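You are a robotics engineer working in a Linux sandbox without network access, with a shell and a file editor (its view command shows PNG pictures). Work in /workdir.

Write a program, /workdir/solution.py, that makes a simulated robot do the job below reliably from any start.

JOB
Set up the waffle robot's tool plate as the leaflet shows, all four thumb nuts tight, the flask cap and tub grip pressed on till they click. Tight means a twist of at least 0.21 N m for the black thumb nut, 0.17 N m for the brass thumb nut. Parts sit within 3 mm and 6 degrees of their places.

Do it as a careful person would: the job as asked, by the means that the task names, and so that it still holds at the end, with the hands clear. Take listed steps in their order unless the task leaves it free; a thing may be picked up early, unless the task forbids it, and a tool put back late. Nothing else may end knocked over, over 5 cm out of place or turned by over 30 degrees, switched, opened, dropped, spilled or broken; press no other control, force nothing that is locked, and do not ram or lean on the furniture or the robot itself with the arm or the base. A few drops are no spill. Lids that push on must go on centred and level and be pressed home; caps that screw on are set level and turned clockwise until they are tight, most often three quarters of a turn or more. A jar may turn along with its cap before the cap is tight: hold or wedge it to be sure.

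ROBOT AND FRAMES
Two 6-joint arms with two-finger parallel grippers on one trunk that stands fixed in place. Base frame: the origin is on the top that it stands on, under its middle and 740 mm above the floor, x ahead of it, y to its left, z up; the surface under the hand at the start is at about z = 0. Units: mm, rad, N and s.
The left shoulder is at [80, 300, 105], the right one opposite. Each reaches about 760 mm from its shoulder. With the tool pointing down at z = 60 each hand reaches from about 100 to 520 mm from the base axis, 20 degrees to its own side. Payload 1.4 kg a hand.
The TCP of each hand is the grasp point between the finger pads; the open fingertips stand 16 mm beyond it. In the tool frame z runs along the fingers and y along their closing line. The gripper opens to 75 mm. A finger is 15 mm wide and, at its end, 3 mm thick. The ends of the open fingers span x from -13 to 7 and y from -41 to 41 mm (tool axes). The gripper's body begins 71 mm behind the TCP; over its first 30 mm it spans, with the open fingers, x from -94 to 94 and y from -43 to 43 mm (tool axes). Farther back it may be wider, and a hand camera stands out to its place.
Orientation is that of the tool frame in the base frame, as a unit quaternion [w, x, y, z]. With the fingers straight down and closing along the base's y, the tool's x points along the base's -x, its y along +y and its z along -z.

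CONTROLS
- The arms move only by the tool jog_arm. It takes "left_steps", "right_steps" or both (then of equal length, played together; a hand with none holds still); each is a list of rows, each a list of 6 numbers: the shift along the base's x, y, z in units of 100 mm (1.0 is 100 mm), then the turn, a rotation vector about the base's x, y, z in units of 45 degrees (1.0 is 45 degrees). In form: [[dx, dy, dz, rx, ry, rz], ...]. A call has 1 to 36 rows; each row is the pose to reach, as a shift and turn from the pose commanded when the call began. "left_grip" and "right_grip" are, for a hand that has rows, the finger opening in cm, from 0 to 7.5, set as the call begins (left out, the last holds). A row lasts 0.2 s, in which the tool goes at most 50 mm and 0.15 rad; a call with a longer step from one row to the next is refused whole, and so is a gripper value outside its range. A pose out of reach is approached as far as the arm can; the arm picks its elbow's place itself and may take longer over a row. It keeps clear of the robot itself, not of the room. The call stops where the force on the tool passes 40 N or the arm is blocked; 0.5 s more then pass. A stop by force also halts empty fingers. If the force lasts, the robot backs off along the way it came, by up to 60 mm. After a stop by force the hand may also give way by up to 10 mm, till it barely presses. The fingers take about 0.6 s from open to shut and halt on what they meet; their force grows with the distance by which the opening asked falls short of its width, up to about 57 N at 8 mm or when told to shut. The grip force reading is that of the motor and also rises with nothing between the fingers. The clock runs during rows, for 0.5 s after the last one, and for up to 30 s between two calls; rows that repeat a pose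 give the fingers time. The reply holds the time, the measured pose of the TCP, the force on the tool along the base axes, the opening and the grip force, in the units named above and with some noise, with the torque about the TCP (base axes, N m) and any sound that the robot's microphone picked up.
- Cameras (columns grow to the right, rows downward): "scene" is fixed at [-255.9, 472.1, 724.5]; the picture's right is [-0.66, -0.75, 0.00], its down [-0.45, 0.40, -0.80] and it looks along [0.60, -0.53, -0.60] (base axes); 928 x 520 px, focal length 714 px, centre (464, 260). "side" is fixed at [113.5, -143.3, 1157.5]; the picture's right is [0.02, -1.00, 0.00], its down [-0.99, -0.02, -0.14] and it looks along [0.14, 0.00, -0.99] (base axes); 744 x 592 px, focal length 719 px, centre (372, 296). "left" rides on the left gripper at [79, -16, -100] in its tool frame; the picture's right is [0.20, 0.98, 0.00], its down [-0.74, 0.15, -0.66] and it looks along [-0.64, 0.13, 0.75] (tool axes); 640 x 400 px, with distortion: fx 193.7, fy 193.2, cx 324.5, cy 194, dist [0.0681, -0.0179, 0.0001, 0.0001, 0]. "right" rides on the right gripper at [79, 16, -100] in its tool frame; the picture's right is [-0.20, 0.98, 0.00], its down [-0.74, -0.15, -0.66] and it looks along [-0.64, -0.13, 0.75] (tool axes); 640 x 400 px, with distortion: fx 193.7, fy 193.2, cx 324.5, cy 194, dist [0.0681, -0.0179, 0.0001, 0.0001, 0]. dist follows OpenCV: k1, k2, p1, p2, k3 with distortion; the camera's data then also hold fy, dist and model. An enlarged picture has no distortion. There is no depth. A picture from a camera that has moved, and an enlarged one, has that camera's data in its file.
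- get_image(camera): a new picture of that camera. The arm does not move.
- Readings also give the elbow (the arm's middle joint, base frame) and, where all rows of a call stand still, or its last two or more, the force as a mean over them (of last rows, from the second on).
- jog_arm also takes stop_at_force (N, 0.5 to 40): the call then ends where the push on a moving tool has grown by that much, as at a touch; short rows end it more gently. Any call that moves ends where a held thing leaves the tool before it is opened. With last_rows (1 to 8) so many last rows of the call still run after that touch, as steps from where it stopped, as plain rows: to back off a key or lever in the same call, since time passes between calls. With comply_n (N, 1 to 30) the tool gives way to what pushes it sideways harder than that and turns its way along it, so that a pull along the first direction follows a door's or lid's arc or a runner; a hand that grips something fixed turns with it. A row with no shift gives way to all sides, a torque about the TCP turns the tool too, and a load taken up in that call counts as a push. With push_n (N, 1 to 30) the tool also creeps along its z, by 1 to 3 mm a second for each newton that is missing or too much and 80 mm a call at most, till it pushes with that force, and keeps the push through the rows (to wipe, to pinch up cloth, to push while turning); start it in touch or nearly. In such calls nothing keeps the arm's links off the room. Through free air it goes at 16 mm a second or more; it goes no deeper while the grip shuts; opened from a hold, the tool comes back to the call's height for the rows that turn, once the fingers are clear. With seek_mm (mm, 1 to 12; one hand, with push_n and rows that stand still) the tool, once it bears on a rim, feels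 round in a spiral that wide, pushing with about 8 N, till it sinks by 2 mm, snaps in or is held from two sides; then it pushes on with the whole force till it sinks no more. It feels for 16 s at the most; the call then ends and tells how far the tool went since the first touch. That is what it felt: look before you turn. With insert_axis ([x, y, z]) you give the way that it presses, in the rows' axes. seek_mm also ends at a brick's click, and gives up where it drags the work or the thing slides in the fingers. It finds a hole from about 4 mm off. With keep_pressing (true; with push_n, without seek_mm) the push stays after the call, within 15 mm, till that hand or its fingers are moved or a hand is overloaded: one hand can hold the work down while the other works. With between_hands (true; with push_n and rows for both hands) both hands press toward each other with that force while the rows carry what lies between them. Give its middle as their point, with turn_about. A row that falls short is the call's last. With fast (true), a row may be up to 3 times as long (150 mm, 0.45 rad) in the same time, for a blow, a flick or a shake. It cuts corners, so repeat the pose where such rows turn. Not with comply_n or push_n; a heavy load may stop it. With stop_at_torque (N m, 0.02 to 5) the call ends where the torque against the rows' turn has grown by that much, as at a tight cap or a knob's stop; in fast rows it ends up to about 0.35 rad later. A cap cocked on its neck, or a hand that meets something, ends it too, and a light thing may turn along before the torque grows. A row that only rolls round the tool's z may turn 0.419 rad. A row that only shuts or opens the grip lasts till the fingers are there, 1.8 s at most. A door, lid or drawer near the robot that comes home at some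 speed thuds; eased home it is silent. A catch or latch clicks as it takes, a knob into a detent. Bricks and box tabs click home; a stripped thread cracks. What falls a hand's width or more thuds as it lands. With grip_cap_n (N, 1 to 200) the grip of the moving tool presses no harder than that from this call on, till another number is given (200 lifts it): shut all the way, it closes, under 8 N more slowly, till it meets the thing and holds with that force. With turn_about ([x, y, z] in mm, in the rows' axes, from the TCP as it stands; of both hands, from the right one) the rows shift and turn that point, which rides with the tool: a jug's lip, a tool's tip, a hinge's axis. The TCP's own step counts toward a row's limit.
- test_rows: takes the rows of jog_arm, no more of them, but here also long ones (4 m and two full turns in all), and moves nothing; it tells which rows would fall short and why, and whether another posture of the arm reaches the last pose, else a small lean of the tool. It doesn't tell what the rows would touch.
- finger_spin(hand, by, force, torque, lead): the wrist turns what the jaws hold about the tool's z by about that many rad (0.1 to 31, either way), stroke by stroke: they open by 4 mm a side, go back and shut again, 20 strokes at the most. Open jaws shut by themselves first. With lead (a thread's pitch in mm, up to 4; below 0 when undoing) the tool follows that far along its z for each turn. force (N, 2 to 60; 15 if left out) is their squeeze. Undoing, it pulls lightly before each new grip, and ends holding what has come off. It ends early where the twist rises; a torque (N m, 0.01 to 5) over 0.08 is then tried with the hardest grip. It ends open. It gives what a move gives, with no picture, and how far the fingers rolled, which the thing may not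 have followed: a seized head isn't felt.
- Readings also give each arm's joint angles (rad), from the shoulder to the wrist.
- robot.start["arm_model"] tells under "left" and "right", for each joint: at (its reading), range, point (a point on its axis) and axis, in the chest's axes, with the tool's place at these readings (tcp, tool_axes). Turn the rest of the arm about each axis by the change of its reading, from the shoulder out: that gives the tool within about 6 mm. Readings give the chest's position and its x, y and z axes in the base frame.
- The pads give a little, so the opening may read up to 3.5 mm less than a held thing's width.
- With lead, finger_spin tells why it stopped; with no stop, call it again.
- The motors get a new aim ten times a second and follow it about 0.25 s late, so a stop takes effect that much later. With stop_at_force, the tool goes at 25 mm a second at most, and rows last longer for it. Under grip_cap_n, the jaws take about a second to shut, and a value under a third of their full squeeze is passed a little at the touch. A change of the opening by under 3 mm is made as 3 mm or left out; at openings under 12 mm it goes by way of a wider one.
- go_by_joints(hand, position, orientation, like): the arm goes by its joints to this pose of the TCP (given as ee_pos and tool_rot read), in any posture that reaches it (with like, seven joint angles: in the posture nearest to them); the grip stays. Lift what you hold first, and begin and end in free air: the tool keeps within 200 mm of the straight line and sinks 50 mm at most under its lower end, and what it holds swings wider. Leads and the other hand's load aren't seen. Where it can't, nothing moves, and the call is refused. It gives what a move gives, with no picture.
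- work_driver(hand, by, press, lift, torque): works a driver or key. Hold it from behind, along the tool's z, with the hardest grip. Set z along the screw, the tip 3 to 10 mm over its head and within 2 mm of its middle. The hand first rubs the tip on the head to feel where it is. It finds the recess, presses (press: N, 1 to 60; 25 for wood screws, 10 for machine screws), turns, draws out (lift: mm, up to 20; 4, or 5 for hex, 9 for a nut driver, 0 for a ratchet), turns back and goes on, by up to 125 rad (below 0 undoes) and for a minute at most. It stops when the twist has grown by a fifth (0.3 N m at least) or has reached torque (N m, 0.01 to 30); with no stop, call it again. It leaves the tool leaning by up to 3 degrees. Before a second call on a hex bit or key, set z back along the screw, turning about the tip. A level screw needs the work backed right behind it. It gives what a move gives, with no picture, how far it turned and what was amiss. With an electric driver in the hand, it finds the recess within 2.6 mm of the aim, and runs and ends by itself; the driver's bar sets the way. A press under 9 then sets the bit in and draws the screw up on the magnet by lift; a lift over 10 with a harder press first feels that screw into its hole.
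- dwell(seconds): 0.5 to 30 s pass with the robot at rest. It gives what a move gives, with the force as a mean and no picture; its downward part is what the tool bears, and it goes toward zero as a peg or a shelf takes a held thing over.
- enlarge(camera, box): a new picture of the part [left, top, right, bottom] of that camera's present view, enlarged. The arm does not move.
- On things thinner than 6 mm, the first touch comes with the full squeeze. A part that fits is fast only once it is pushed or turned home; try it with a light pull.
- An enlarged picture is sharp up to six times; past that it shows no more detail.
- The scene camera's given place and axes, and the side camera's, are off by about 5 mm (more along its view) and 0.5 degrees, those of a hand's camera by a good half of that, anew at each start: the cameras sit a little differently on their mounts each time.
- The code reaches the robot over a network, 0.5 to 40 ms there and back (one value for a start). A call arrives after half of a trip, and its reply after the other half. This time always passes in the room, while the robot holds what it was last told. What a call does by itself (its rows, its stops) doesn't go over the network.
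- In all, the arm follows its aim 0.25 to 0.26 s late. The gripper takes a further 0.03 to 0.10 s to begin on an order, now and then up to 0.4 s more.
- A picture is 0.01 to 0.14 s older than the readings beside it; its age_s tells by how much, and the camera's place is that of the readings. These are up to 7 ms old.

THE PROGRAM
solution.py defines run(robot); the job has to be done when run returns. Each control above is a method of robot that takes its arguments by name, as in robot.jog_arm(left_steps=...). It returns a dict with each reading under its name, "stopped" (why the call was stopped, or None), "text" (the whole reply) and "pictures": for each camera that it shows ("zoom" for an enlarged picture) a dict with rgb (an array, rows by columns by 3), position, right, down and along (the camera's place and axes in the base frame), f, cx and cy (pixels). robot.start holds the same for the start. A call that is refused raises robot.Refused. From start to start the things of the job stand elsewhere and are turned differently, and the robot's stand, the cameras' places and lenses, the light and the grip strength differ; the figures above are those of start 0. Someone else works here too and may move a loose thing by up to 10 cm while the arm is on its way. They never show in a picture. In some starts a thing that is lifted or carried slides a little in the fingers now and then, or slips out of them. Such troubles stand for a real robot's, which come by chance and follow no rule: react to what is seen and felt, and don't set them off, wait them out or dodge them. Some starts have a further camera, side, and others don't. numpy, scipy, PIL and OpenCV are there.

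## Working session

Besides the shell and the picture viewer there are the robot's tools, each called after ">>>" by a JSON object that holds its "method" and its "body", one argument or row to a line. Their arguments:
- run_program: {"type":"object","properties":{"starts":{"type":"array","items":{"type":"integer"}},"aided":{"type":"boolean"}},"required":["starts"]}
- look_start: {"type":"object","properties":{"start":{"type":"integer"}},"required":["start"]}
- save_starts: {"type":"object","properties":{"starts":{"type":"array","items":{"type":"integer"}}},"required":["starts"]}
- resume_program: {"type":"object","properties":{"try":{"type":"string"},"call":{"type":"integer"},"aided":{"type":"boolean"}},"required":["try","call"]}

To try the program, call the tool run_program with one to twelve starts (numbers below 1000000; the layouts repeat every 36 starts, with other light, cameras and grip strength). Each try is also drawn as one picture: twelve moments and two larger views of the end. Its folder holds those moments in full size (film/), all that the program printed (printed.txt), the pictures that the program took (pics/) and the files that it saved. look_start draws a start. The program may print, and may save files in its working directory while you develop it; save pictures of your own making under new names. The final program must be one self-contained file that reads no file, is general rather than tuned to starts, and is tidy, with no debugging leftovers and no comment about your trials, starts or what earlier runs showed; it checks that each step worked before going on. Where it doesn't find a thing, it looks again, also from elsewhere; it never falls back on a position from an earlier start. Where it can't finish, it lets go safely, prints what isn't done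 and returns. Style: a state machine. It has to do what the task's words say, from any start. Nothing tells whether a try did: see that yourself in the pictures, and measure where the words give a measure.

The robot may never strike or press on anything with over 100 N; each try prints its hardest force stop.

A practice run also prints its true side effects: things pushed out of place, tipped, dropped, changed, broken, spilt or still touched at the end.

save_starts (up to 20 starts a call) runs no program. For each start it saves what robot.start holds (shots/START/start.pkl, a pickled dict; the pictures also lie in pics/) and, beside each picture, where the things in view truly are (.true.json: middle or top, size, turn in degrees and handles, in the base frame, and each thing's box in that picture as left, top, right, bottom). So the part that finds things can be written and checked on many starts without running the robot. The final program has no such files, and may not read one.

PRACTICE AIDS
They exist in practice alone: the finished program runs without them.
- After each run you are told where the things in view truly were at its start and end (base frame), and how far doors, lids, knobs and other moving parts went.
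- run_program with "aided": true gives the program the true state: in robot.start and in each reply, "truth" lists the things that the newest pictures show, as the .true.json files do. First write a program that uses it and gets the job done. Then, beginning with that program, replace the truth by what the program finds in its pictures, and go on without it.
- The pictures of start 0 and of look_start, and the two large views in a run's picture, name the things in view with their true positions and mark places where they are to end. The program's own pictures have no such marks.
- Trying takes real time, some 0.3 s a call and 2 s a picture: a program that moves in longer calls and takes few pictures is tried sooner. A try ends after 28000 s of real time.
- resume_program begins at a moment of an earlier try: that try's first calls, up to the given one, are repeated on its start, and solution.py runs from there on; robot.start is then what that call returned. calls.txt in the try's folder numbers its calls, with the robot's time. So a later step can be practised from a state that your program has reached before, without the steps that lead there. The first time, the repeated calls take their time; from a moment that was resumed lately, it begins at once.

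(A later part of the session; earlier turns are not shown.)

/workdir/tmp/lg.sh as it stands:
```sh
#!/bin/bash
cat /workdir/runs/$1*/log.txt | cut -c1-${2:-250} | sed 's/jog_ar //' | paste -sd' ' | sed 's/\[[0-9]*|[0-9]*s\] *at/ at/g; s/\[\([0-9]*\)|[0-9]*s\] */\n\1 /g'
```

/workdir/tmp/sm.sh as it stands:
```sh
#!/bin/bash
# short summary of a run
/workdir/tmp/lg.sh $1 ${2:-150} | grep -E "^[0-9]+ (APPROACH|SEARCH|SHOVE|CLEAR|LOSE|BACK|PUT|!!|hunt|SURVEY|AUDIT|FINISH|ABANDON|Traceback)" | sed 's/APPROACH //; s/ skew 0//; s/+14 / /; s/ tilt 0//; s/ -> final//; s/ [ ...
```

>>> {"method": "run_program", "body": {
  "starts": [189,225,190,191,194,185,220,219]
}}

```text
start 189: the program ran to its end; ended at 804 s after 647 calls; force stops 0; side effects: fork skewer is still touched; picture: runs/065_start189/film.png
truly, at the start (base frame, mm): fork dock middle [228.0, 81.0, 6.0], turned -77.0 degrees; flask holder middle [403.0, 116.0, 18.0], turned -76.0 degrees; tub cradle middle [290.0, -370.0, 8.0], turned -81.0 degrees; fork body middle [368.0, 201.0, 23.0], turned 2.0 degrees; fork skewer middle [59.0, 180.0, 6.0], turned 106.0 degrees; fork skewer middle [403.0, 336.0, 6.0], turned -36.0 degrees; fork clamp middle [452.0, 213.0, 8.0], turned 178.0 degrees; small flask middle [436.0, -305.0, 46.0], turned -171.0 degrees; small batter tub middle [170.0, -504.0, 23.0], turned -54.0 degrees; corded pull block middle [488.0, -394.0, 16.0], turned 163.0 degrees; oil brush middle [359.0, -525.0, 36.0], turned 19.0 degrees; black thumb nut middle [434.0, -14.0, 8.0], turned -15.0 degrees; black thumb nut middle [159.0, -198.0, 8.0], turned 169.0 degrees; black thumb nut middle [464.0, -223.0, 8.0], turned -155.0 degrees; brass thumb nut middle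 [449.0, -478.0, 8.0], turned -119.0 degrees; flask cap middle [449.0, -96.0, 9.0], turned 4.0 degrees
truly, at the end (base frame, mm): fork dock middle [276.0, -25.0, 18.0], turned -90.0 degrees; flask holder middle [403.0, 116.0, 18.0], turned -76.0 degrees; tub cradle middle [290.0, -370.0, 8.0], turned -81.0 degrees; fork body middle [303.0, -25.0, 38.0], turned 90.0 degrees; fork skewer middle [45.0, 213.0, 61.0], turned 70.0 degrees; fork skewer middle [423.0, 320.0, 6.0], turned -37.0 degrees; fork clamp middle [452.0, 213.0, 8.0], turned 178.0 degrees; small flask middle [436.0, -305.0, 46.0], turned -171.0 degrees; small batter tub middle [170.0, -504.0, 23.0], turned -54.0 degrees; corded pull block middle [488.0, -394.0, 16.0], turned 163.0 degrees; oil brush middle [359.0, -525.0, 36.0], turned 19.0 degrees; black thumb nut middle [434.0, -14.0, 8.0], turned -15.0 degrees; black thumb nut middle [237.0, -25.0, 30.0], turned 8.0 degrees; black thumb nut middle [464.0, -223.0, 8.0], turned -155.0 degrees; brass thumb nut middle [449.0, -478.0, 8.0], turned -119.0 degrees; flask cap middle [449.0, -96.0, 9.0], turned 4.0 degrees
real 805 cpu 105 MB 318

start 225: the program ran to its end; ended at 1070 s after 876 calls; force stops 1, the hardest at 42 N; side effects: none; picture: runs/065_start225/film.png
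truly, at the start (base frame, mm): fork dock middle [228.0, 81.0, 6.0], turned -77.0 degrees; flask holder middle [403.0, 116.0, 18.0], turned -76.0 degrees; tub cradle middle [290.0, -370.0, 8.0], turned -81.0 degrees; fork body middle [368.0, 201.0, 23.0], turned 2.0 degrees; fork skewer middle [59.0, 180.0, 6.0], turned 106.0 degrees; fork skewer middle [403.0, 336.0, 6.0], turned -36.0 degrees; fork clamp middle [452.0, 213.0, 8.0], turned 178.0 degrees; small flask middle [436.0, -305.0, 46.0], turned -171.0 degrees; small batter tub middle [170.0, -504.0, 23.0], turned -54.0 degrees; corded pull block middle [488.0, -394.0, 16.0], turned 163.0 degrees; oil brush middle [359.0, -525.0, 36.0], turned 19.0 degrees; black thumb nut middle [434.0, -14.0, 8.0], turned -15.0 degrees; black thumb nut middle [159.0, -198.0, 8.0], turned 169.0 degrees; black thumb nut middle [464.0, -223.0, 8.0], turned -155.0 degrees; brass thumb nut middle [449.0, -478.0, 8.0], turned -119.0 degrees; flask cap middle [449.0, -96.0, 9.0], turned 4.0 degrees
truly, at the end (base frame, mm): fork dock middle [277.0, -25.0, 18.0], turned -90.0 degrees; flask holder middle [403.0, 116.0, 18.0], turned -76.0 degrees; tub cradle middle [290.0, -370.0, 8.0], turned -81.0 degrees; fork body middle [305.0, -25.0, 38.0], turned 90.0 degrees; fork skewer middle [349.0, -7.0, 32.0], turned 89.0 degrees; fork skewer middle [444.0, 332.0, 6.0], turned -30.0 degrees; fork clamp middle [452.0, 213.0, 8.0], turned 178.0 degrees; small flask middle [436.0, -305.0, 46.0], turned -171.0 degrees; small batter tub middle [170.0, -504.0, 23.0], turned -54.0 degrees; corded pull block middle [488.0, -394.0, 16.0], turned 163.0 degrees; oil brush middle [359.0, -525.0, 36.0], turned 19.0 degrees; black thumb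 nut middle [434.0, -14.0, 8.0], turned -15.0 degrees; black thumb nut middle [237.0, -25.0, 30.0], turned 39.0 degrees; black thumb nut middle [464.0, -223.0, 8.0], turned -155.0 degrees; brass thumb nut middle [449.0, -478.0, 8.0], turned -119.0 degrees; flask cap middle [449.0, -96.0, 9.0], turned 4.0 degrees
real 986 cpu 97 MB 322

start 190: the program ran to its end; ended at 538 s after 423 calls; force stops 0; side effects: none; picture: runs/065_start190/film.png
truly, at the start (base frame, mm): fork dock middle [279.0, 61.0, 6.0], turned -90.0 degrees; flask holder middle [329.0, 182.0, 18.0], turned 9.0 degrees; tub cradle middle [347.0, -408.0, 8.0], turned -93.0 degrees; fork body middle [111.0, 157.0, 23.0], turned 75.0 degrees; fork skewer middle [413.0, 118.0, 6.0], turned -2.0 degrees; fork skewer middle [183.0, 157.0, 6.0], turned -171.0 degrees; fork clamp middle [346.0, 321.0, 8.0], turned 116.0 degrees; small flask middle [481.0, -575.0, 46.0], turned 167.0 degrees; small batter tub middle [300.0, -630.0, 23.0], turned -35.0 degrees; corded pull block middle [506.0, -364.0, 16.0], turned -67.0 degrees; oil brush middle [447.0, -84.0, 36.0], turned -106.0 degrees; black thumb nut middle [448.0, -20.0, 8.0], turned -18.0 degrees; black thumb nut middle [132.0, -1.0, 8.0], turned 134.0 degrees; black thumb nut middle [486.0, 86.0, 8.0], turned 74.0 degrees; brass thumb nut middle [148.0, -65.0, 8.0], turned -108.0 degrees; flask cap middle [476.0, -282.0, 9.0], turned -128.0 degrees
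truly, at the end (base frame, mm): fork dock middle [277.0, -25.0, 18.0], turned -90.0 degrees; flask holder middle [329.0, 182.0, 18.0], turned 9.0 degrees; tub cradle middle [347.0, -408.0, 8.0], turned -93.0 degrees; fork body middle [304.0, -25.0, 38.0], turned 90.0 degrees; fork skewer middle [348.0, -6.0, 32.0], turned -90.0 degrees; fork skewer middle [348.0, -44.0, 32.0], turned -90.0 degrees; fork clamp middle [346.0, 321.0, 8.0], turned 116.0 degrees; small flask middle [481.0, -575.0, 46.0], turned 167.0 degrees; small batter tub middle [300.0, -630.0, 23.0], turned -35.0 degrees; corded pull block middle [506.0, -364.0, 16.0], turned -67.0 degrees; oil brush middle [447.0, -84.0, 36.0], turned -106.0 degrees; black thumb nut middle [448.0, -20.0, 8.0], turned -18.0 degrees; black thumb nut middle [237.0, -25.0, 30.0], turned 17.0 degrees; black thumb nut middle [486.0, 86.0, 8.0], turned 74.0 degrees; brass thumb nut middle [148.0, -65.0, 8.0], turned -108.0 degrees; flask cap middle [476.0, -282.0, 9.0], turned -128.0 degrees
real 579 cpu 73 MB 332

start 191: the program ran to its end; ended at 458 s after 368 calls; force stops 0; side effects: none; picture: runs/065_start191/film.png
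truly, at the start (base frame, mm): fork dock middle [263.0, 68.0, 6.0], turned -90.0 degrees; flask holder middle [407.0, 94.0, 18.0], turned -101.0 degrees; tub cradle middle [304.0, -377.0, 8.0], turned -103.0 degrees; fork body middle [163.0, 167.0, 23.0], turned 50.0 degrees; fork skewer middle [506.0, 176.0, 6.0], turned -92.0 degrees; fork skewer middle [331.0, 189.0, 6.0], turned 93.0 degrees; fork clamp middle [173.0, -42.0, 8.0], turned -128.0 degrees; small flask middle [306.0, -473.0, 46.0], turned -94.0 degrees; small batter tub middle [225.0, -515.0, 23.0], turned -169.0 degrees; corded pull block middle [559.0, -480.0, 16.0], turned -143.0 degrees; oil brush middle [452.0, -493.0, 36.0], turned -80.0 degrees; black thumb nut middle [169.0, -184.0, 8.0], turned -75.0 degrees; black thumb nut middle [432.0, -133.0, 8.0], turned 80.0 degrees; black thumb nut middle [513.0, 14.0, 8.0], turned -45.0 degrees; brass thumb nut middle [473.0, -319.0, 8.0], turned 159.0 degrees; flask cap middle [444.0, -245.0, 9.0], turned 34.0 degrees
truly, at the end (base frame, mm): fork dock middle [277.0, -25.0, 18.0], turned -90.0 degrees; flask holder middle [407.0, 94.0, 18.0], turned -101.0 degrees; tub cradle middle [304.0, -377.0, 8.0], turned -103.0 degrees; fork body middle [305.0, -25.0, 38.0], turned 90.0 degrees; fork skewer middle [348.0, -45.0, 32.0], turned -91.0 degrees; fork skewer middle [348.0, -6.0, 32.0], turned -89.0 degrees; fork clamp middle [173.0, -42.0, 8.0], turned -128.0 degrees; small flask middle [306.0, -473.0, 46.0], turned -94.0 degrees; small batter tub middle [225.0, -515.0, 23.0], turned -169.0 degrees; corded pull block middle [559.0, -480.0, 16.0], turned -143.0 degrees; oil brush middle [452.0, -493.0, 36.0], turned -80.0 degrees; black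 thumb nut middle [237.0, -25.0, 30.0], turned 34.0 degrees; black thumb nut middle [432.0, -133.0, 8.0], turned 80.0 degrees; black thumb nut middle [513.0, 14.0, 8.0], turned -45.0 degrees; brass thumb nut middle [473.0, -319.0, 8.0], turned 159.0 degrees; flask cap middle [444.0, -245.0, 9.0], turned 34.0 degrees
real 480 cpu 50 MB 311

start 194: the program ran to its end; ended at 425 s after 329 calls; force stops 0; side effects: none; picture: runs/065_start194/film.png
truly, at the start (base frame, mm): fork dock middle [277.0, 218.0, 6.0], turned -70.0 degrees; flask holder middle [428.0, 209.0, 18.0], turned -76.0 degrees; tub cradle middle [262.0, -278.0, 8.0], turned -92.0 degrees; fork body middle [213.0, 338.0, 23.0], turned 24.0 degrees; fork skewer middle [490.0, -46.0, 6.0], turned -147.0 degrees; fork skewer middle [566.0, 287.0, 6.0], turned -116.0 degrees; fork clamp middle [136.0, 140.0, 8.0], turned 26.0 degrees; small flask middle [437.0, -170.0, 46.0], turned -60.0 degrees; small batter tub middle [357.0, -500.0, 23.0], turned 104.0 degrees; corded pull block middle [416.0, -340.0, 16.0], turned -141.0 degrees; oil brush middle [577.0, -340.0, 36.0], turned 80.0 degrees; black thumb nut middle [441.0, 132.0, 8.0], turned -178.0 degrees; black thumb nut middle [198.0, 69.0, 8.0], turned -176.0 degrees; black thumb nut middle [443.0, 77.0, 8.0], turned 84.0 degrees; brass thumb nut middle [192.0, -126.0, 8.0], turned 84.0 degrees; flask cap middle [89.0, -92.0, 9.0], turned 40.0 degrees
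truly, at the end (base frame, mm): fork dock middle [277.0, 75.0, 18.0], turned -90.0 degrees; flask holder middle [428.0, 209.0, 18.0], turned -76.0 degrees; tub cradle middle [262.0, -278.0, 8.0], turned -92.0 degrees; fork body middle [304.0, 75.0, 38.0], turned 90.0 degrees; fork skewer middle [347.0, 93.0, 32.0], turned -90.0 degrees; fork skewer middle [348.0, 56.0, 32.0], turned -89.0 degrees; fork clamp middle [136.0, 140.0, 8.0], turned 26.0 degrees; small flask middle [437.0, -170.0, 46.0], turned -60.0 degrees; small batter tub middle [357.0, -500.0, 23.0], turned 104.0 degrees; corded pull block middle [416.0, -340.0, 16.0], turned -141.0 degrees; oil brush middle [577.0, -340.0, 36.0], turned 80.0 degrees; black thumb nut middle [441.0, 132.0, 8.0], turned -178.0 degrees; black thumb nut middle [237.0, 75.0, 30.0], turned 8.0 degrees; black thumb nut middle [443.0, 77.0, 8.0], turned 84.0 degrees; brass thumb nut middle [192.0, -126.0, 8.0], turned 84.0 degrees; flask cap middle [89.0, -92.0, 9.0], turned 40.0 degrees
real 470 cpu 36 MB 263

start 185: the program ran to its end; ended at 509 s after 391 calls; force stops 0; side effects: none; picture: runs/065_start185/film.png
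truly, at the start (base frame, mm): fork dock middle [268.0, 108.0, 6.0], turned 99.0 degrees; flask holder middle [420.0, 73.0, 18.0], turned -60.0 degrees; tub cradle middle [207.0, -397.0, 8.0], turned -89.0 degrees; fork body middle [242.0, 208.0, 23.0], turned -24.0 degrees; fork skewer middle [517.0, 196.0, 6.0], turned -74.0 degrees; fork skewer middle [219.0, 302.0, 6.0], turned 54.0 degrees; fork clamp middle [453.0, 309.0, 8.0], turned 15.0 degrees; small flask middle [592.0, -467.0, 46.0], turned -80.0 degrees; small batter tub middle [197.0, -511.0, 23.0], turned -101.0 degrees; corded pull block middle [389.0, -394.0, 16.0], turned 131.0 degrees; oil brush middle [473.0, -555.0, 36.0], turned -79.0 degrees; black thumb nut middle [483.0, -177.0, 8.0], turned -155.0 degrees; black thumb nut middle [192.0, -55.0, 8.0], turned 79.0 degrees; black thumb nut middle [516.0, -56.0, 8.0], turned -64.0 degrees; brass thumb nut middle [466.0, -291.0, 8.0], turned -12.0 degrees; flask cap middle [138.0, -138.0, 9.0], turned 47.0 degrees
truly, at the end (base frame, mm): fork dock middle [276.0, -25.0, 18.0], turned -90.0 degrees; flask holder middle [420.0, 73.0, 18.0], turned -60.0 degrees; tub cradle middle [207.0, -397.0, 8.0], turned -89.0 degrees; fork body middle [303.0, -25.0, 38.0], turned 90.0 degrees; fork skewer middle [348.0, -6.0, 32.0], turned -90.0 degrees; fork skewer middle [347.0, -44.0, 32.0], turned -91.0 degrees; fork clamp middle [453.0, 309.0, 8.0], turned 15.0 degrees; small flask middle [592.0, -467.0, 46.0], turned -80.0 degrees; small batter tub middle [197.0, -511.0, 23.0], turned -101.0 degrees; corded pull block middle [389.0, -394.0, 16.0], turned 131.0 degrees; oil brush middle [473.0, -555.0, 36.0], turned -79.0 degrees; black thumb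 nut middle [483.0, -177.0, 8.0], turned -155.0 degrees; black thumb nut middle [237.0, -25.0, 30.0], turned -141.0 degrees; black thumb nut middle [516.0, -56.0, 8.0], turned -64.0 degrees; brass thumb nut middle [466.0, -291.0, 8.0], turned -12.0 degrees; flask cap middle [138.0, -138.0, 9.0], turned 47.0 degrees
real 574 cpu 73 MB 289

start 220: the program ran to its end; ended at 470 s after 344 calls; force stops 0; side effects: none; picture: runs/065_start220/film.png
truly, at the start (base frame, mm): fork dock middle [141.0, -98.0, 6.0], turned -60.0 degrees; flask holder middle [311.0, 176.0, 18.0], turned -105.0 degrees; tub cradle middle [323.0, -575.0, 8.0], turned 154.0 degrees; fork body middle [107.0, 85.0, 23.0], turned -145.0 degrees; fork skewer middle [557.0, 66.0, 6.0], turned -46.0 degrees; fork skewer middle [460.0, 213.0, 6.0], turned -75.0 degrees; fork clamp middle [291.0, 71.0, 8.0], turned -97.0 degrees; small flask middle [387.0, -720.0, 46.0], turned -158.0 degrees; small batter tub middle [174.0, -575.0, 23.0], turned 28.0 degrees; corded pull block middle [614.0, -548.0, 16.0], turned 67.0 degrees; oil brush middle [455.0, -313.0, 36.0], turned 162.0 degrees; black thumb nut middle [451.0, 41.0, 8.0], turned 82.0 degrees; black thumb nut middle [443.0, -402.0, 8.0], turned -68.0 degrees; black thumb nut middle [513.0, -441.0, 8.0], turned -133.0 degrees; brass thumb nut middle [536.0, -200.0, 8.0], turned 86.0 degrees; flask cap middle [454.0, -136.0, 9.0], turned 67.0 degrees
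truly, at the end (base frame, mm): fork dock middle [276.0, -125.0, 18.0], turned -90.0 degrees; flask holder middle [311.0, 176.0, 18.0], turned -105.0 degrees; tub cradle middle [323.0, -575.0, 8.0], turned 154.0 degrees; fork body middle [303.0, -125.0, 38.0], turned 90.0 degrees; fork skewer middle [348.0, -107.0, 32.0], turned -90.0 degrees; fork skewer middle [347.0, -145.0, 32.0], turned -90.0 degrees; fork clamp middle [291.0, 71.0, 8.0], turned -97.0 degrees; small flask middle [387.0, -720.0, 46.0], turned -158.0 degrees; small batter tub middle [174.0, -575.0, 23.0], turned 28.0 degrees; corded pull block middle [614.0, -548.0, 16.0], turned 67.0 degrees; oil brush middle [455.0, -313.0, 36.0], turned 162.0 degrees; black thumb nut middle [237.0, -125.0, 30.0], turned 28.0 degrees; black thumb nut middle [443.0, -402.0, 8.0], turned -68.0 degrees; black thumb nut middle [513.0, -441.0, 8.0], turned -133.0 degrees; brass thumb nut middle [536.0, -200.0, 8.0], turned 86.0 degrees; flask cap middle [454.0, -136.0, 9.0], turned 67.0 degrees
real 481 cpu 41 MB 304

start 219: the program ran to its end; ended at 456 s after 365 calls; force stops 0; side effects: none; picture: runs/065_start219/film.png
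truly, at the start (base frame, mm): fork dock middle [220.0, 61.0, 6.0], turned -52.0 degrees; flask holder middle [401.0, 70.0, 18.0], turned 50.0 degrees; tub cradle middle [294.0, -371.0, 8.0], turned -101.0 degrees; fork body middle [236.0, 192.0, 23.0], turned -65.0 degrees; fork skewer middle [491.0, 171.0, 6.0], turned -84.0 degrees; fork skewer middle [228.0, 362.0, 6.0], turned -14.0 degrees; fork clamp middle [377.0, 239.0, 8.0], turned 94.0 degrees; small flask middle [444.0, -579.0, 46.0], turned -15.0 degrees; small batter tub middle [234.0, -464.0, 23.0], turned -88.0 degrees; corded pull block middle [404.0, -483.0, 16.0], turned 0.0 degrees; oil brush middle [239.0, -568.0, 36.0], turned 76.0 degrees; black thumb nut middle [538.0, -17.0, 8.0], turned 177.0 degrees; black thumb nut middle [497.0, -224.0, 8.0], turned 151.0 degrees; black thumb nut middle [431.0, -82.0, 8.0], turned -126.0 degrees; brass thumb nut middle [543.0, -85.0, 8.0], turned 127.0 degrees; flask cap middle [434.0, -144.0, 9.0], turned -103.0 degrees
truly, at the end (base frame, mm): fork dock middle [277.0, -25.0, 18.0], turned -90.0 degrees; flask holder middle [401.0, 70.0, 18.0], turned 50.0 degrees; tub cradle middle [294.0, -371.0, 8.0], turned -101.0 degrees; fork body middle [304.0, -24.0, 38.0], turned -90.0 degrees; fork skewer middle [347.0, -5.0, 32.0], turned -90.0 degrees; fork skewer middle [348.0, -44.0, 32.0], turned -90.0 degrees; fork clamp middle [377.0, 239.0, 8.0], turned 94.0 degrees; small flask middle [444.0, -579.0, 46.0], turned -15.0 degrees; small batter tub middle [234.0, -464.0, 23.0], turned -88.0 degrees; corded pull block middle [404.0, -483.0, 16.0], turned 0.0 degrees; oil brush middle [239.0, -568.0, 36.0], turned 76.0 degrees; black thumb nut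 middle [538.0, -17.0, 8.0], turned 177.0 degrees; black thumb nut middle [497.0, -224.0, 8.0], turned 151.0 degrees; black thumb nut middle [237.0, -25.0, 30.0], turned 178.0 degrees; brass thumb nut middle [543.0, -85.0, 8.0], turned 127.0 degrees; flask cap middle [434.0, -144.0, 9.0], turned -103.0 degrees
real 525 cpu 72 MB 291
```

```bash
cd /workdir && for r in 190 191 194 185 220 219; do echo $r; awk '/APPROACH/{s=($3=="skewer")} s&&/INSERT|RELEASE|CHECK|PUT_BACK|REPEAT/{print}' runs/065_start$r/log.txt | sed 's/\[[0-9]*|[0-9]*s\]//; s/\]\[.*//; s/INSERT.*/I/; s/RELEASE/R/; s/CHECK/C/' | tr '\n' ';' | cut -c1-700; echo; done; sh tmp/sm.sh 065_start189 130 | grep -v "None" | head -30;  sh tmp/sm.sh 065_start225 130 | grep -v "None" | head -60
```

```text
190
 I; R [0.8 0.4 -0.8; C [-0.4 -0.1 -0.2] 1.1; PUT_BACK ; R [168.2 203.8 0.7; R [-0.1 0.0 -0.5; I; R [-0.3 0.1 -0.0; C [-0.6 0.1 0.4] 0.2; REPEAT; I; R [0.7 0.1 -0.5; C [0.4 -0.2 0.3] 0.3; I; R [1.6 -0.2 0.1; C [0.5 -0.2 0.6] 0.1; REPEAT; I; R [0.1 0.6 -0.4; C [0.6 -0.1 0.4] 0.5; I; R [1.5 0.1 -0.3; C [0.3 -0.3 0.4] 0.4; REPEAT;

191
 R [-0.8 -0.3 -0.7; I; R [0.3 -0.0 -0.2; C [-0.4 -0.4 0.9] 1.5; I; R [-0.0 -0.0 -1.1; C [-0.2 -0.4 -0.1] 0.6; REPEAT; I; R [0.6 0.1 -0.4; C [-0.1 0.2 0.2] 0.6; I; R [-0.1 -0.3 -0.7; C [-0.6 -0.2 -0.1] 1.0; REPEAT; I; R [1.3 -0.2 0.3; C [0.1 -0.0 0.3] 1.1; I; R [2.2 0.2 -0.1; C [0.1 -0.0 0.4] 0.7; REPEAT;

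194
 I; R [0.8 -0.4 -1.3; C [0.9 0.3 0.1] 0.4; I; R [1.2 0.6 -0.3; C [-0.2 -0.1 -0.0] 0.3; REPEAT; I; R [1.1 -0.6 -0.7; C [0.2 0.3 0.3] 0.4; I; I; R [-0.1 0.2 -0.4; C [-0.4 0.4 -0.0] 0.7; REPEAT; I; R [1.5 -0.2 0.4; C [-0.1 -0.2 0.1] 0.3; I; R [1.0 -1.7 0.1; C [0.0 0.2 0.1] 1.0; REPEAT;

185
 I; R [0.5 -0.1 -0.6; C [-0.7 -0.4 0.0] 0.6; I; R [1.0 0.7 -0.8; C [0.7 -0.1 0.7] 0.6; REPEAT; I; R [0.9 0.6 -0.3; C [0.4 -0.2 0.6] 0.4; I; C [0.4 0.8 -0.2] 3.2; REPEAT; I; R [0.5 0.4 -0.1; C [0.3 0.2 0.4] 0.5; I; R [-0.5 0.2 -0.3; C [-0.5 0.2 0.0] 0.6; REPEAT;

220
 I; R [0.8 -0.2 -0.1; C [-0.2 0.4 -0.2] 0.6; R [0.8 0.4 -0.6; I; R [-0.9 0.2 -0.4; C [-0.4 -0.2 -0.3] 0.8; REPEAT; I; R [1.1 0.6 -0.5; C [0.1 -0.1 0.4] 0.2; I; R [-0.8 0.4 -0.2; C [-0.5 -0.5 -0.0] 0.8; REPEAT; I; R [0.6 0.4 -1.3; C [0.6 -0.1 0.2] 0.7; I; R [-1.0 0.4 -0.6; C [-0.5 -0.4 -0.1] 0.8; REPEAT;

219
 I; R [-0.9 -0.1 -0.9; C [-0.4 0.3 0.3] 1.2; I; R [0.3 -0.1 -1.0; C [-0.4 -0.1 -0.4] 0.6; REPEAT; I; R [1.5 0.3 1.1; C [0.6 -0.2 0.4] 0.5; I; R [0.2 0.0 -0.3; C [0.3 -0.2 0.4] 0.2; REPEAT; I; R [-2.2 -0.5 1.7; C [-0.6 0.2 -0.0] 0.8; I; R [0.8 0.2 -1.0; C [0.3 -0.2 0.5] 0.6; REPEAT;

0 SURVEY  
67 dock left w30 at [254 86 0] 
93 nut right w28 tilt -9 at [159 -199 0] 
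159 body left w60 at [366 202 0] 
182 skewer left w12+48 tilt -30 skew -40,0 at [99 191 0] -> [172 88 0] 
194 PUT_BACK  
205 SEARCH  
214 hunt skewer -> [92.0 198.0 45.6][-14 -12 66] 0.69 27 False 3s 
253 skewer left w12 at [378 301 -0] 
269 PUT_BACK  
289 skewer left w12 at [379 299 -0] 
305 PUT_BACK  
325 skewer left w12 at [385 298 0] 
341 PUT_BACK  
361 skewer left w12 at [389 297 0] 
377 PUT_BACK  
397 skewer left w12 at [394 297 0] 
413 PUT_BACK  
433 skewer left w12 at [393 295 0] 
449 PUT_BACK  
469 skewer left w12 at [394 295 0] 
485 PUT_BACK  
505 skewer left w12 at [394 294 0] 
521 PUT_BACK  
541 skewer left w12 at [395 293 0] 
557 PUT_BACK  
577 skewer left w12 at [397 291 0] 
593 PUT_BACK  
613 skewer left w12 at [395 289 0] 
629 PUT_BACK  
0 SURVEY  
67 dock left w30 at [256 88 0] 
95 nut right w28 tilt -9 at [160 -197 0] 
170 body left w60 at [370 203 -0] 
200 skewer left w12+40 tilt -30 skew -30,0 at [102 194 -0] -> [172 88 0] 
212 PUT_BACK  
224 SEARCH  
239 hunt skewer -> [104.0 111.1 -1.9][1 -3 168] 0.98 41 False 3s 
244 hunt skewer -> [103.2 106.3 8.2][4 -9 168] 0.90 108 True 5s 
247 skewer left w12 tilt 19 at [103 106 5] 
261 SEARCH  
270 hunt skewer -> [98.6 100.3 8.1][6 -8 168] 0.92 61 False 4s 
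278 hunt skewer -> [99.9 106.4 -0.1][2 -1 168] 0.97 129 True 6s 
282 skewer left w12 tilt 19 at [100 106 -0] 
296 SEARCH  
305 hunt skewer -> [102.3 105.9 -3.8][4 -4 164] 0.98 61 False 4s 
313 hunt skewer -> [101.9 103.5 -0.5][3 -1 164] 0.97 128 True 4s 
317 skewer left w12 tilt 19 at [102 103 -0] 
325 !! Blocked 
325 BACK_OFF  
336 skewer right w12 at [102 103 -0] -> [172 51 0] 
361 skewer right w12 at [171 51 -0] 
384 PUT_BACK  
404 skewer right w12 at [170 50 0] 
433 skewer left w12 at [378 299 0] 
449 PUT_BACK  
469 skewer left w12 at [379 298 -0] 
485 PUT_BACK  
505 skewer left w12 at [381 295 -0] 
520 !! Blocked 
520 BACK_OFF  
521 PUT_BACK  
541 skewer left w12 tilt 20 at [382 293 0] 
556 !! Blocked 
556 BACK_OFF  
557 PUT_BACK  
577 skewer left w12 tilt -20 at [386 291 0] 
593 PUT_BACK  
614 skewer left w12 tilt -19 at [391 290 0] 
638 PUT_BACK  
658 skewer left w12 tilt -19 at [395 290 0] 
674 PUT_BACK  
694 skewer left w12 tilt -19 at [400 292 0] 
710 PUT_BACK  
731 skewer left w12 tilt -19 at [407 293 0] 
747 PUT_BACK  
768 skewer left w12 tilt -19 at [410 295 0] 
784 PUT_BACK  
804 skewer left w12 tilt -19 at [414 293 0] 
820 PUT_BACK  
841 skewer left w12 tilt -19 at [418 292 0] 
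857 PUT_BACK  
```

```bash
cd /workdir && awk -F'[[|]' '$2>=182 && $2<=197' runs/065_start189/log.txt | grep -v test_rows | cut -c1-200; echo; awk -F'[[|]' '$2>=262 && $2<=270' runs/065_start189/log.txt | grep -v test_rows | cut -c1-200;  echo; awk -F'[[|]' '$2>=441 && $2<=450 || $2>=514&&$2<=521|| $2>=668&&$2<=674' runs/065_start225/log.txt | grep -v test_rows | cut -c1-200
```

```text
[182|298s] APPROACH skewer left w12+48 tilt -30 skew -40,0 at [99 191 0] -> [172 88 0]
[183|300s]     jog_ar l 16 [-186.7 216.2 50.3]  -> [115.8 193.8 124.5] F [1 1 1] M [-0.07 0.01 -0.05] gap 64.4 0.0   t254
[183|300s]       at [-2.3 -0.7 -0.1]
[184|300s]     jog_ar l 1 [0.0 0.0 0.0] {'left_grip': 6.09} -> [116.1 193.8 124.0] F [0 1 -2] M [-0.05 0.06 0.02] gap 60.8 0.0   t255
[185|301s]   view 43 left skewer 0.83
[186|302s]     jog_ar l 8 [0.6 0.4 -69.1]  -> [116.6 195.4 55.4] F [-0 0 1] M [-0.01 0.08 0.03] gap 60.8 0.0   t257
[186|302s]       at [-0.2 1.1 0.0]
[187|303s]   view 44 left skewer 0.97
[188|303s]     jog_ar l 2 [0.2 -0.4 -20.0]  -> [116.6 194.2 36.9] F [-1 1 2] M [0.00 0.06 0.02] gap 60.8 0.0   t258
[188|303s]       at [-0.1 -0.6 1.4]
[189|304s]   view 45 left skewer 0.97
[189|304s] GRASP 
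[190|305s]     jog_ar l 1 [0.1 0.3 -6.9]  -> [116.6 194.4 30.2] F [0 -0 2] M [-0.01 0.05 0.01] gap 60.8 0.1   t259
[190|305s]       at [-0.0 0.1 0.6]
[191|305s]     jog_ar l 1 [-0.2 -0.5 -4.2]  -> [116.9 194.0 25.0] F [1 0 2] M [0.02 0.00 -0.02] gap 60.8 0.1   t260
[191|305s]       at [0.3 -0.2 -0.6]
[192|306s]     jog_ar l 1 [0.0 0.0 0.0] {'grip_cap_n': 200.0, 'left_grip': 0.0} -> [115.9 189.0 24.5] F [3 -4 3] M [-0.01 0.00 0.19] gap 12.8 54.0   t261
[193|306s]     jog_ar l 1 [-0.6 -5.1 9.0]  -> [116.7 180.6 29.7] F [-0 -2 -4] M [-0.15 -0.11 0.14] gap 11.2 54.1   t262
[193|306s]       at [0.7 -8.5 -2.8]
[194|307s]   view 46 left skewer 0.96
[194|307s]       held err [-74.8 94.5 5.7][4.3 -15.2 -53.1] slide [3.5 -0.2 -0.3][-1.1 -13.3 -7.0]
[194|307s] FIND_REST 
[194|308s] PUT_BACK 
[195|312s]     jog_ar l 18 [0.4 4.9 103.0]  -> [116.5 193.8 136.1] F [-1 1 0] M [-0.02 0.03 0.00] gap 10.8 53.9   t266
[195|312s]       at [0.1 4.0 -1.0]
[196|313s]     jog_ar l 1 [-0.5 -4.0 -5.9]  -> [115.9 190.5 130.2] F [-0 0 2] M [-0.03 0.04 -0.05] gap 10.8 53.8   t267
[196|313s]       at [-0.1 0.8 -0.1]
[197|314s]     jog_ar l 2 [-1.7 1.6 -5.1]  -> [115.6 191.3 124.0] F [-2 2 -2] M [-0.06 -0.01 -0.01] gap 10.8 54.1   t268
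[197|314s]       at [-0.5 1.5 1.1]

[262|477s]     jog_ar l 1 [-4.7 -0.7 0.4]  -> [375.0 298.7 19.8] F [-2 -0 0] M [0.00 -0.07 0.02] gap 25.6 0.1   t417
[262|477s]       at [-2.1 -1.4 -6.5]
[263|477s]     jog_ar l 1 [3.9 0.1 -0.7]  -> [376.6 299.5 18.5] F [3 -1 0] M [0.02 0.02 0.00] gap 25.6 0.1   t417
[263|477s]       at [-0.5 -0.6 -7.8]
[264|477s]     jog_ar l 1 [-0.0 0.0 -3.5]  -> [376.0 299.1 16.2] F [0 0 1] M [0.01 -0.02 -0.03] gap 25.6 0.1   t418
[264|477s]       at [-1.1 -1.0 -6.1]
[265|478s]     jog_ar l 1 [0.0 0.0 0.0] {'grip_cap_n': 200.0, 'left_grip': 0.0} -> [377.5 298.5 15.2] F [-0 -0 1] M [-0.05 -0.04 0.00] gap 11.2 53.9   t419
[266|479s]     jog_ar l 2 [-0.9 -1.7 2.6]  -> [376.3 297.6 17.1] F [-3 -1 -1] M [-0.04 -0.04 -0.01] gap 11.2 53.9   t420
[266|479s]       at [-1.2 -0.9 -6.1]
[267|480s]   view 58 left skewer 0.95
[267|480s]       held err [72.1 305.7 -23.8][0.8 1.1 54.6] slide [-1.0 0.1 -7.2][-0.1 -0.3 -0.2]
[267|480s] CARRY 
[268|485s]     jog_ar l 25 [-65.5 -295.0 32.2]  -> [311.4 3.7 52.1] F [0 0 2] M [0.05 0.05 0.03] gap 11.2 54.3   t426
[268|485s]       at [7.7 6.6 -7.8]
[269|486s]   view 59 left holder 0.97 body 0.96 dock 0.97 plate 0.98 cap 1.00 clamp 0.89 skewer 0.91
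[269|486s]       held err [7.3 7.6 8.1][1.7 1.1 -0.6] slide [-0.9 0.0 -7.1][-0.1 -0.2 -0.1]
[269|486s] PUT_BACK 
[270|491s]     jog_ar l 25 [67.5 286.5 61.2]  -> [378.1 290.1 111.0] F [4 0 0] M [0.05 0.04 0.00] gap 10.8 54.0   t432
[270|491s]       at [0.3 -7.7 -11.1]

[441|598s]     jog_ar l 1 [0.7 0.1 -3.9]  -> [376.7 298.9 19.1] F [-4 -0 1] M [-0.02 0.00 0.01] gap 26.0 0.1   t619
[441|598s]       at [-0.5 -0.1 -7.2]
[442|598s]     jog_ar l 1 [-2.6 -0.4 1.4]  -> [375.8 299.8 20.1] F [-3 -1 1] M [-0.04 0.03 -0.02] gap 26.0 0.1   t620
[442|598s]       at [-1.5 0.8 -6.2]
[443|599s]     jog_ar l 1 [2.8 -1.0 -1.3]  -> [377.2 299.0 18.3] F [3 1 -0] M [0.00 0.00 0.01] gap 26.0 0.1   t620
[443|599s]       at [-0.1 0.0 -8.0]
[444|599s]     jog_ar l 1 [-0.4 0.1 -3.6]  -> [377.3 299.0 15.9] F [1 -0 2] M [0.00 0.03 -0.02] gap 26.0 0.0   t621
[444|599s]       at [0.1 0.0 -6.4]
[445|600s]     jog_ar l 1 [0.0 0.0 0.0] {'grip_cap_n': 200.0, 'left_grip': 0.0} -> [377.9 298.2 15.3] F [-0 -0 3] M [-0.02 0.00 -0.02] gap 11.0 53.7   t622
[446|600s]     jog_ar l 1 [-1.1 -0.9 2.6]  -> [376.7 298.3 17.4] F [-4 -0 -1] M [0.05 -0.02 -0.02] gap 11.0 54.1   t623
[446|600s]       at [-1.2 0.1 -5.9]
[447|601s]   view 96 left skewer 0.88
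[447|601s]       held err [74.0 345.0 -24.3][1.2 1.2 54.5] slide [-0.4 0.1 -7.0][-0.0 -0.9 -0.1]
[447|601s] CARRY 
[448|606s]     jog_ar l 27 [-64.9 -332.2 37.9]  -> [311.0 -36.1 55.0] F [3 -4 3] M [-0.03 0.07 0.00] gap 10.8 54.1   t629
[448|606s]       at [6.0 5.6 -7.1]
[449|607s]       gated body 0.96 30
[449|607s]   view 97 left holder 0.99 dock 0.91 body 0.96 skewer 0.95 grip 0.87 plate 1.00 cap 0.99 skewer 0.86
[449|607s]       held err [5.5 4.1 9.6][0.7 1.2 0.2] slide [-0.5 0.0 -6.9][-0.1 -1.0 -0.1]
[449|607s] PUT_BACK 
[450|612s]     jog_ar l 27 [67.5 328.8 58.1]  -> [378.9 294.0 114.9] F [1 0 1] M [-0.01 0.07 -0.04] gap 10.8 54.8   t635
[450|612s]       at [0.4 -5.0 -7.3]
[514|655s]     jog_ar l 1 [-3.1 -0.4 -0.4]  -> [377.6 294.5 17.8] F [-4 -0 -2] M [-0.03 -0.02 -0.08] gap 26.0 0.0   t693
[514|655s]       at [-3.5 -1.1 -8.4]
[515|656s]     jog_ar l 2 [2.2 1.6 -0.5]  -> [379.6 295.4 17.0] F [-2 0 -1] M [-0.03 0.02 0.01] gap 26.0 0.0   t694
[515|656s]       at [-1.5 -0.2 -9.2]
[516|656s]     jog_ar l 1 [-0.7 -0.3 -4.1]  -> [380.1 295.0 15.2] F [4 1 8] M [0.04 -0.10 0.07] gap 26.0 0.0   t695
[516|656s]       at [-0.9 -0.6 -7.0]
[517|657s]     jog_ar l 1 [0.0 0.0 0.0] {'grip_cap_n': 200.0, 'left_grip': 0.0} -> [382.8 294.2 14.9] F [0 0 6] M [0.00 -0.04 0.00] gap 11.0 54.1   t696
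[518|657s]     jog_ar l 1 [0.0 -1.6 2.0]  -> [382.4 294.2 15.6] F [-2 -0 1] M [-0.02 -0.04 0.00] gap 10.8 53.5   t697
[518|657s]       at [-0.4 -0.0 -7.3]
[519|658s]   view 108 left skewer 0.97
[519|658s]       held err [79.7 339.0 -26.2][0.5 1.2 55.4] slide [-0.2 0.0 -7.3][-0.2 -0.7 -0.3]
[519|658s] CARRY 
[520|662s]     jog_ar l 27 [-69.9 -326.2 38.4]  -> [306.0 -29.8 71.0] F [5 -1 29] M [0.16 -0.14 -0.03] gap 10.8 53.6   t703
[520|662s]       at [1.4 10.3 9.8]
[520|662s] !! Blocked
[520|662s] BACK_OFF 
[521|664s]     jog_ar l 4 [0.2 12.4 36.0]  -> [307.6 -20.3 88.8] F [-2 2 -2] M [-0.07 0.02 0.03] gap 10.8 53.9   t704
[521|664s]       at [1.4 9.2 -12.0]
[521|664s] PUT_BACK 
[668|793s]     jog_ar l 1 [1.1 -0.3 4.2]  -> [389.4 280.6 26.5] F [2 -0 -1] M [-0.03 0.01 -0.06] gap 26.0 0.1  stops so far: 1, the hardest at 42 N t858
[668|793s]       at [2.2 -1.5 -0.1]
[669|793s]     jog_ar l 1 [-0.7 0.6 -8.6]  -> [388.5 283.1 20.3] F [1 -1 1] M [0.01 0.03 0.05] gap 26.0 0.0  stops so far: 1, the hardest at 42 N t858
[669|793s]       at [1.3 1.0 -2.3]
[670|794s]     jog_ar l 1 [0.0 0.0 0.0] {'grip_cap_n': 200.0, 'left_grip': 0.0} -> [388.3 282.4 19.7] F [-3 2 1] M [-0.01 0.03 -0.02] gap 11.0 53.7  stops so far: 1, the hardest at 42 N t859
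[671|794s]     jog_ar l 1 [1.9 0.1 8.5]  -> [391.7 282.6 27.6] F [4 -2 -1] M [-0.02 -0.04 0.04] gap 11.0 54.2  stops so far: 1, the hardest at 42 N t860
[671|794s]       at [3.4 0.2 -0.1]
[672|795s]   view 133 left skewer 0.97
[672|795s]       held err [95.8 335.1 -18.1][-2.2 0.8 55.2] slide [-0.5 -0.2 -2.9][0.4 -2.0 -0.3]
[672|795s] CARRY 
[673|800s]     jog_ar l 26 [-101.1 -322.9 31.0]  -> [289.9 -39.2 60.6] F [1 -1 2] M [0.06 0.03 -0.03] gap 11.0 54.0  stops so far: 1, the hardest at 42 N t866
[673|800s]       at [-3.4 -0.6 -4.1]
[674|801s]   view 134 left body 0.95 dock 0.93 skewer 0.98 plate 1.00 skewer 0.95
[674|801s]       held err [-4.4 1.2 12.2][-0.8 -0.3 -0.6] slide [-0.4 -0.1 -2.9][0.1 -2.0 0.1]
[674|801s] PUT_BACK 
```

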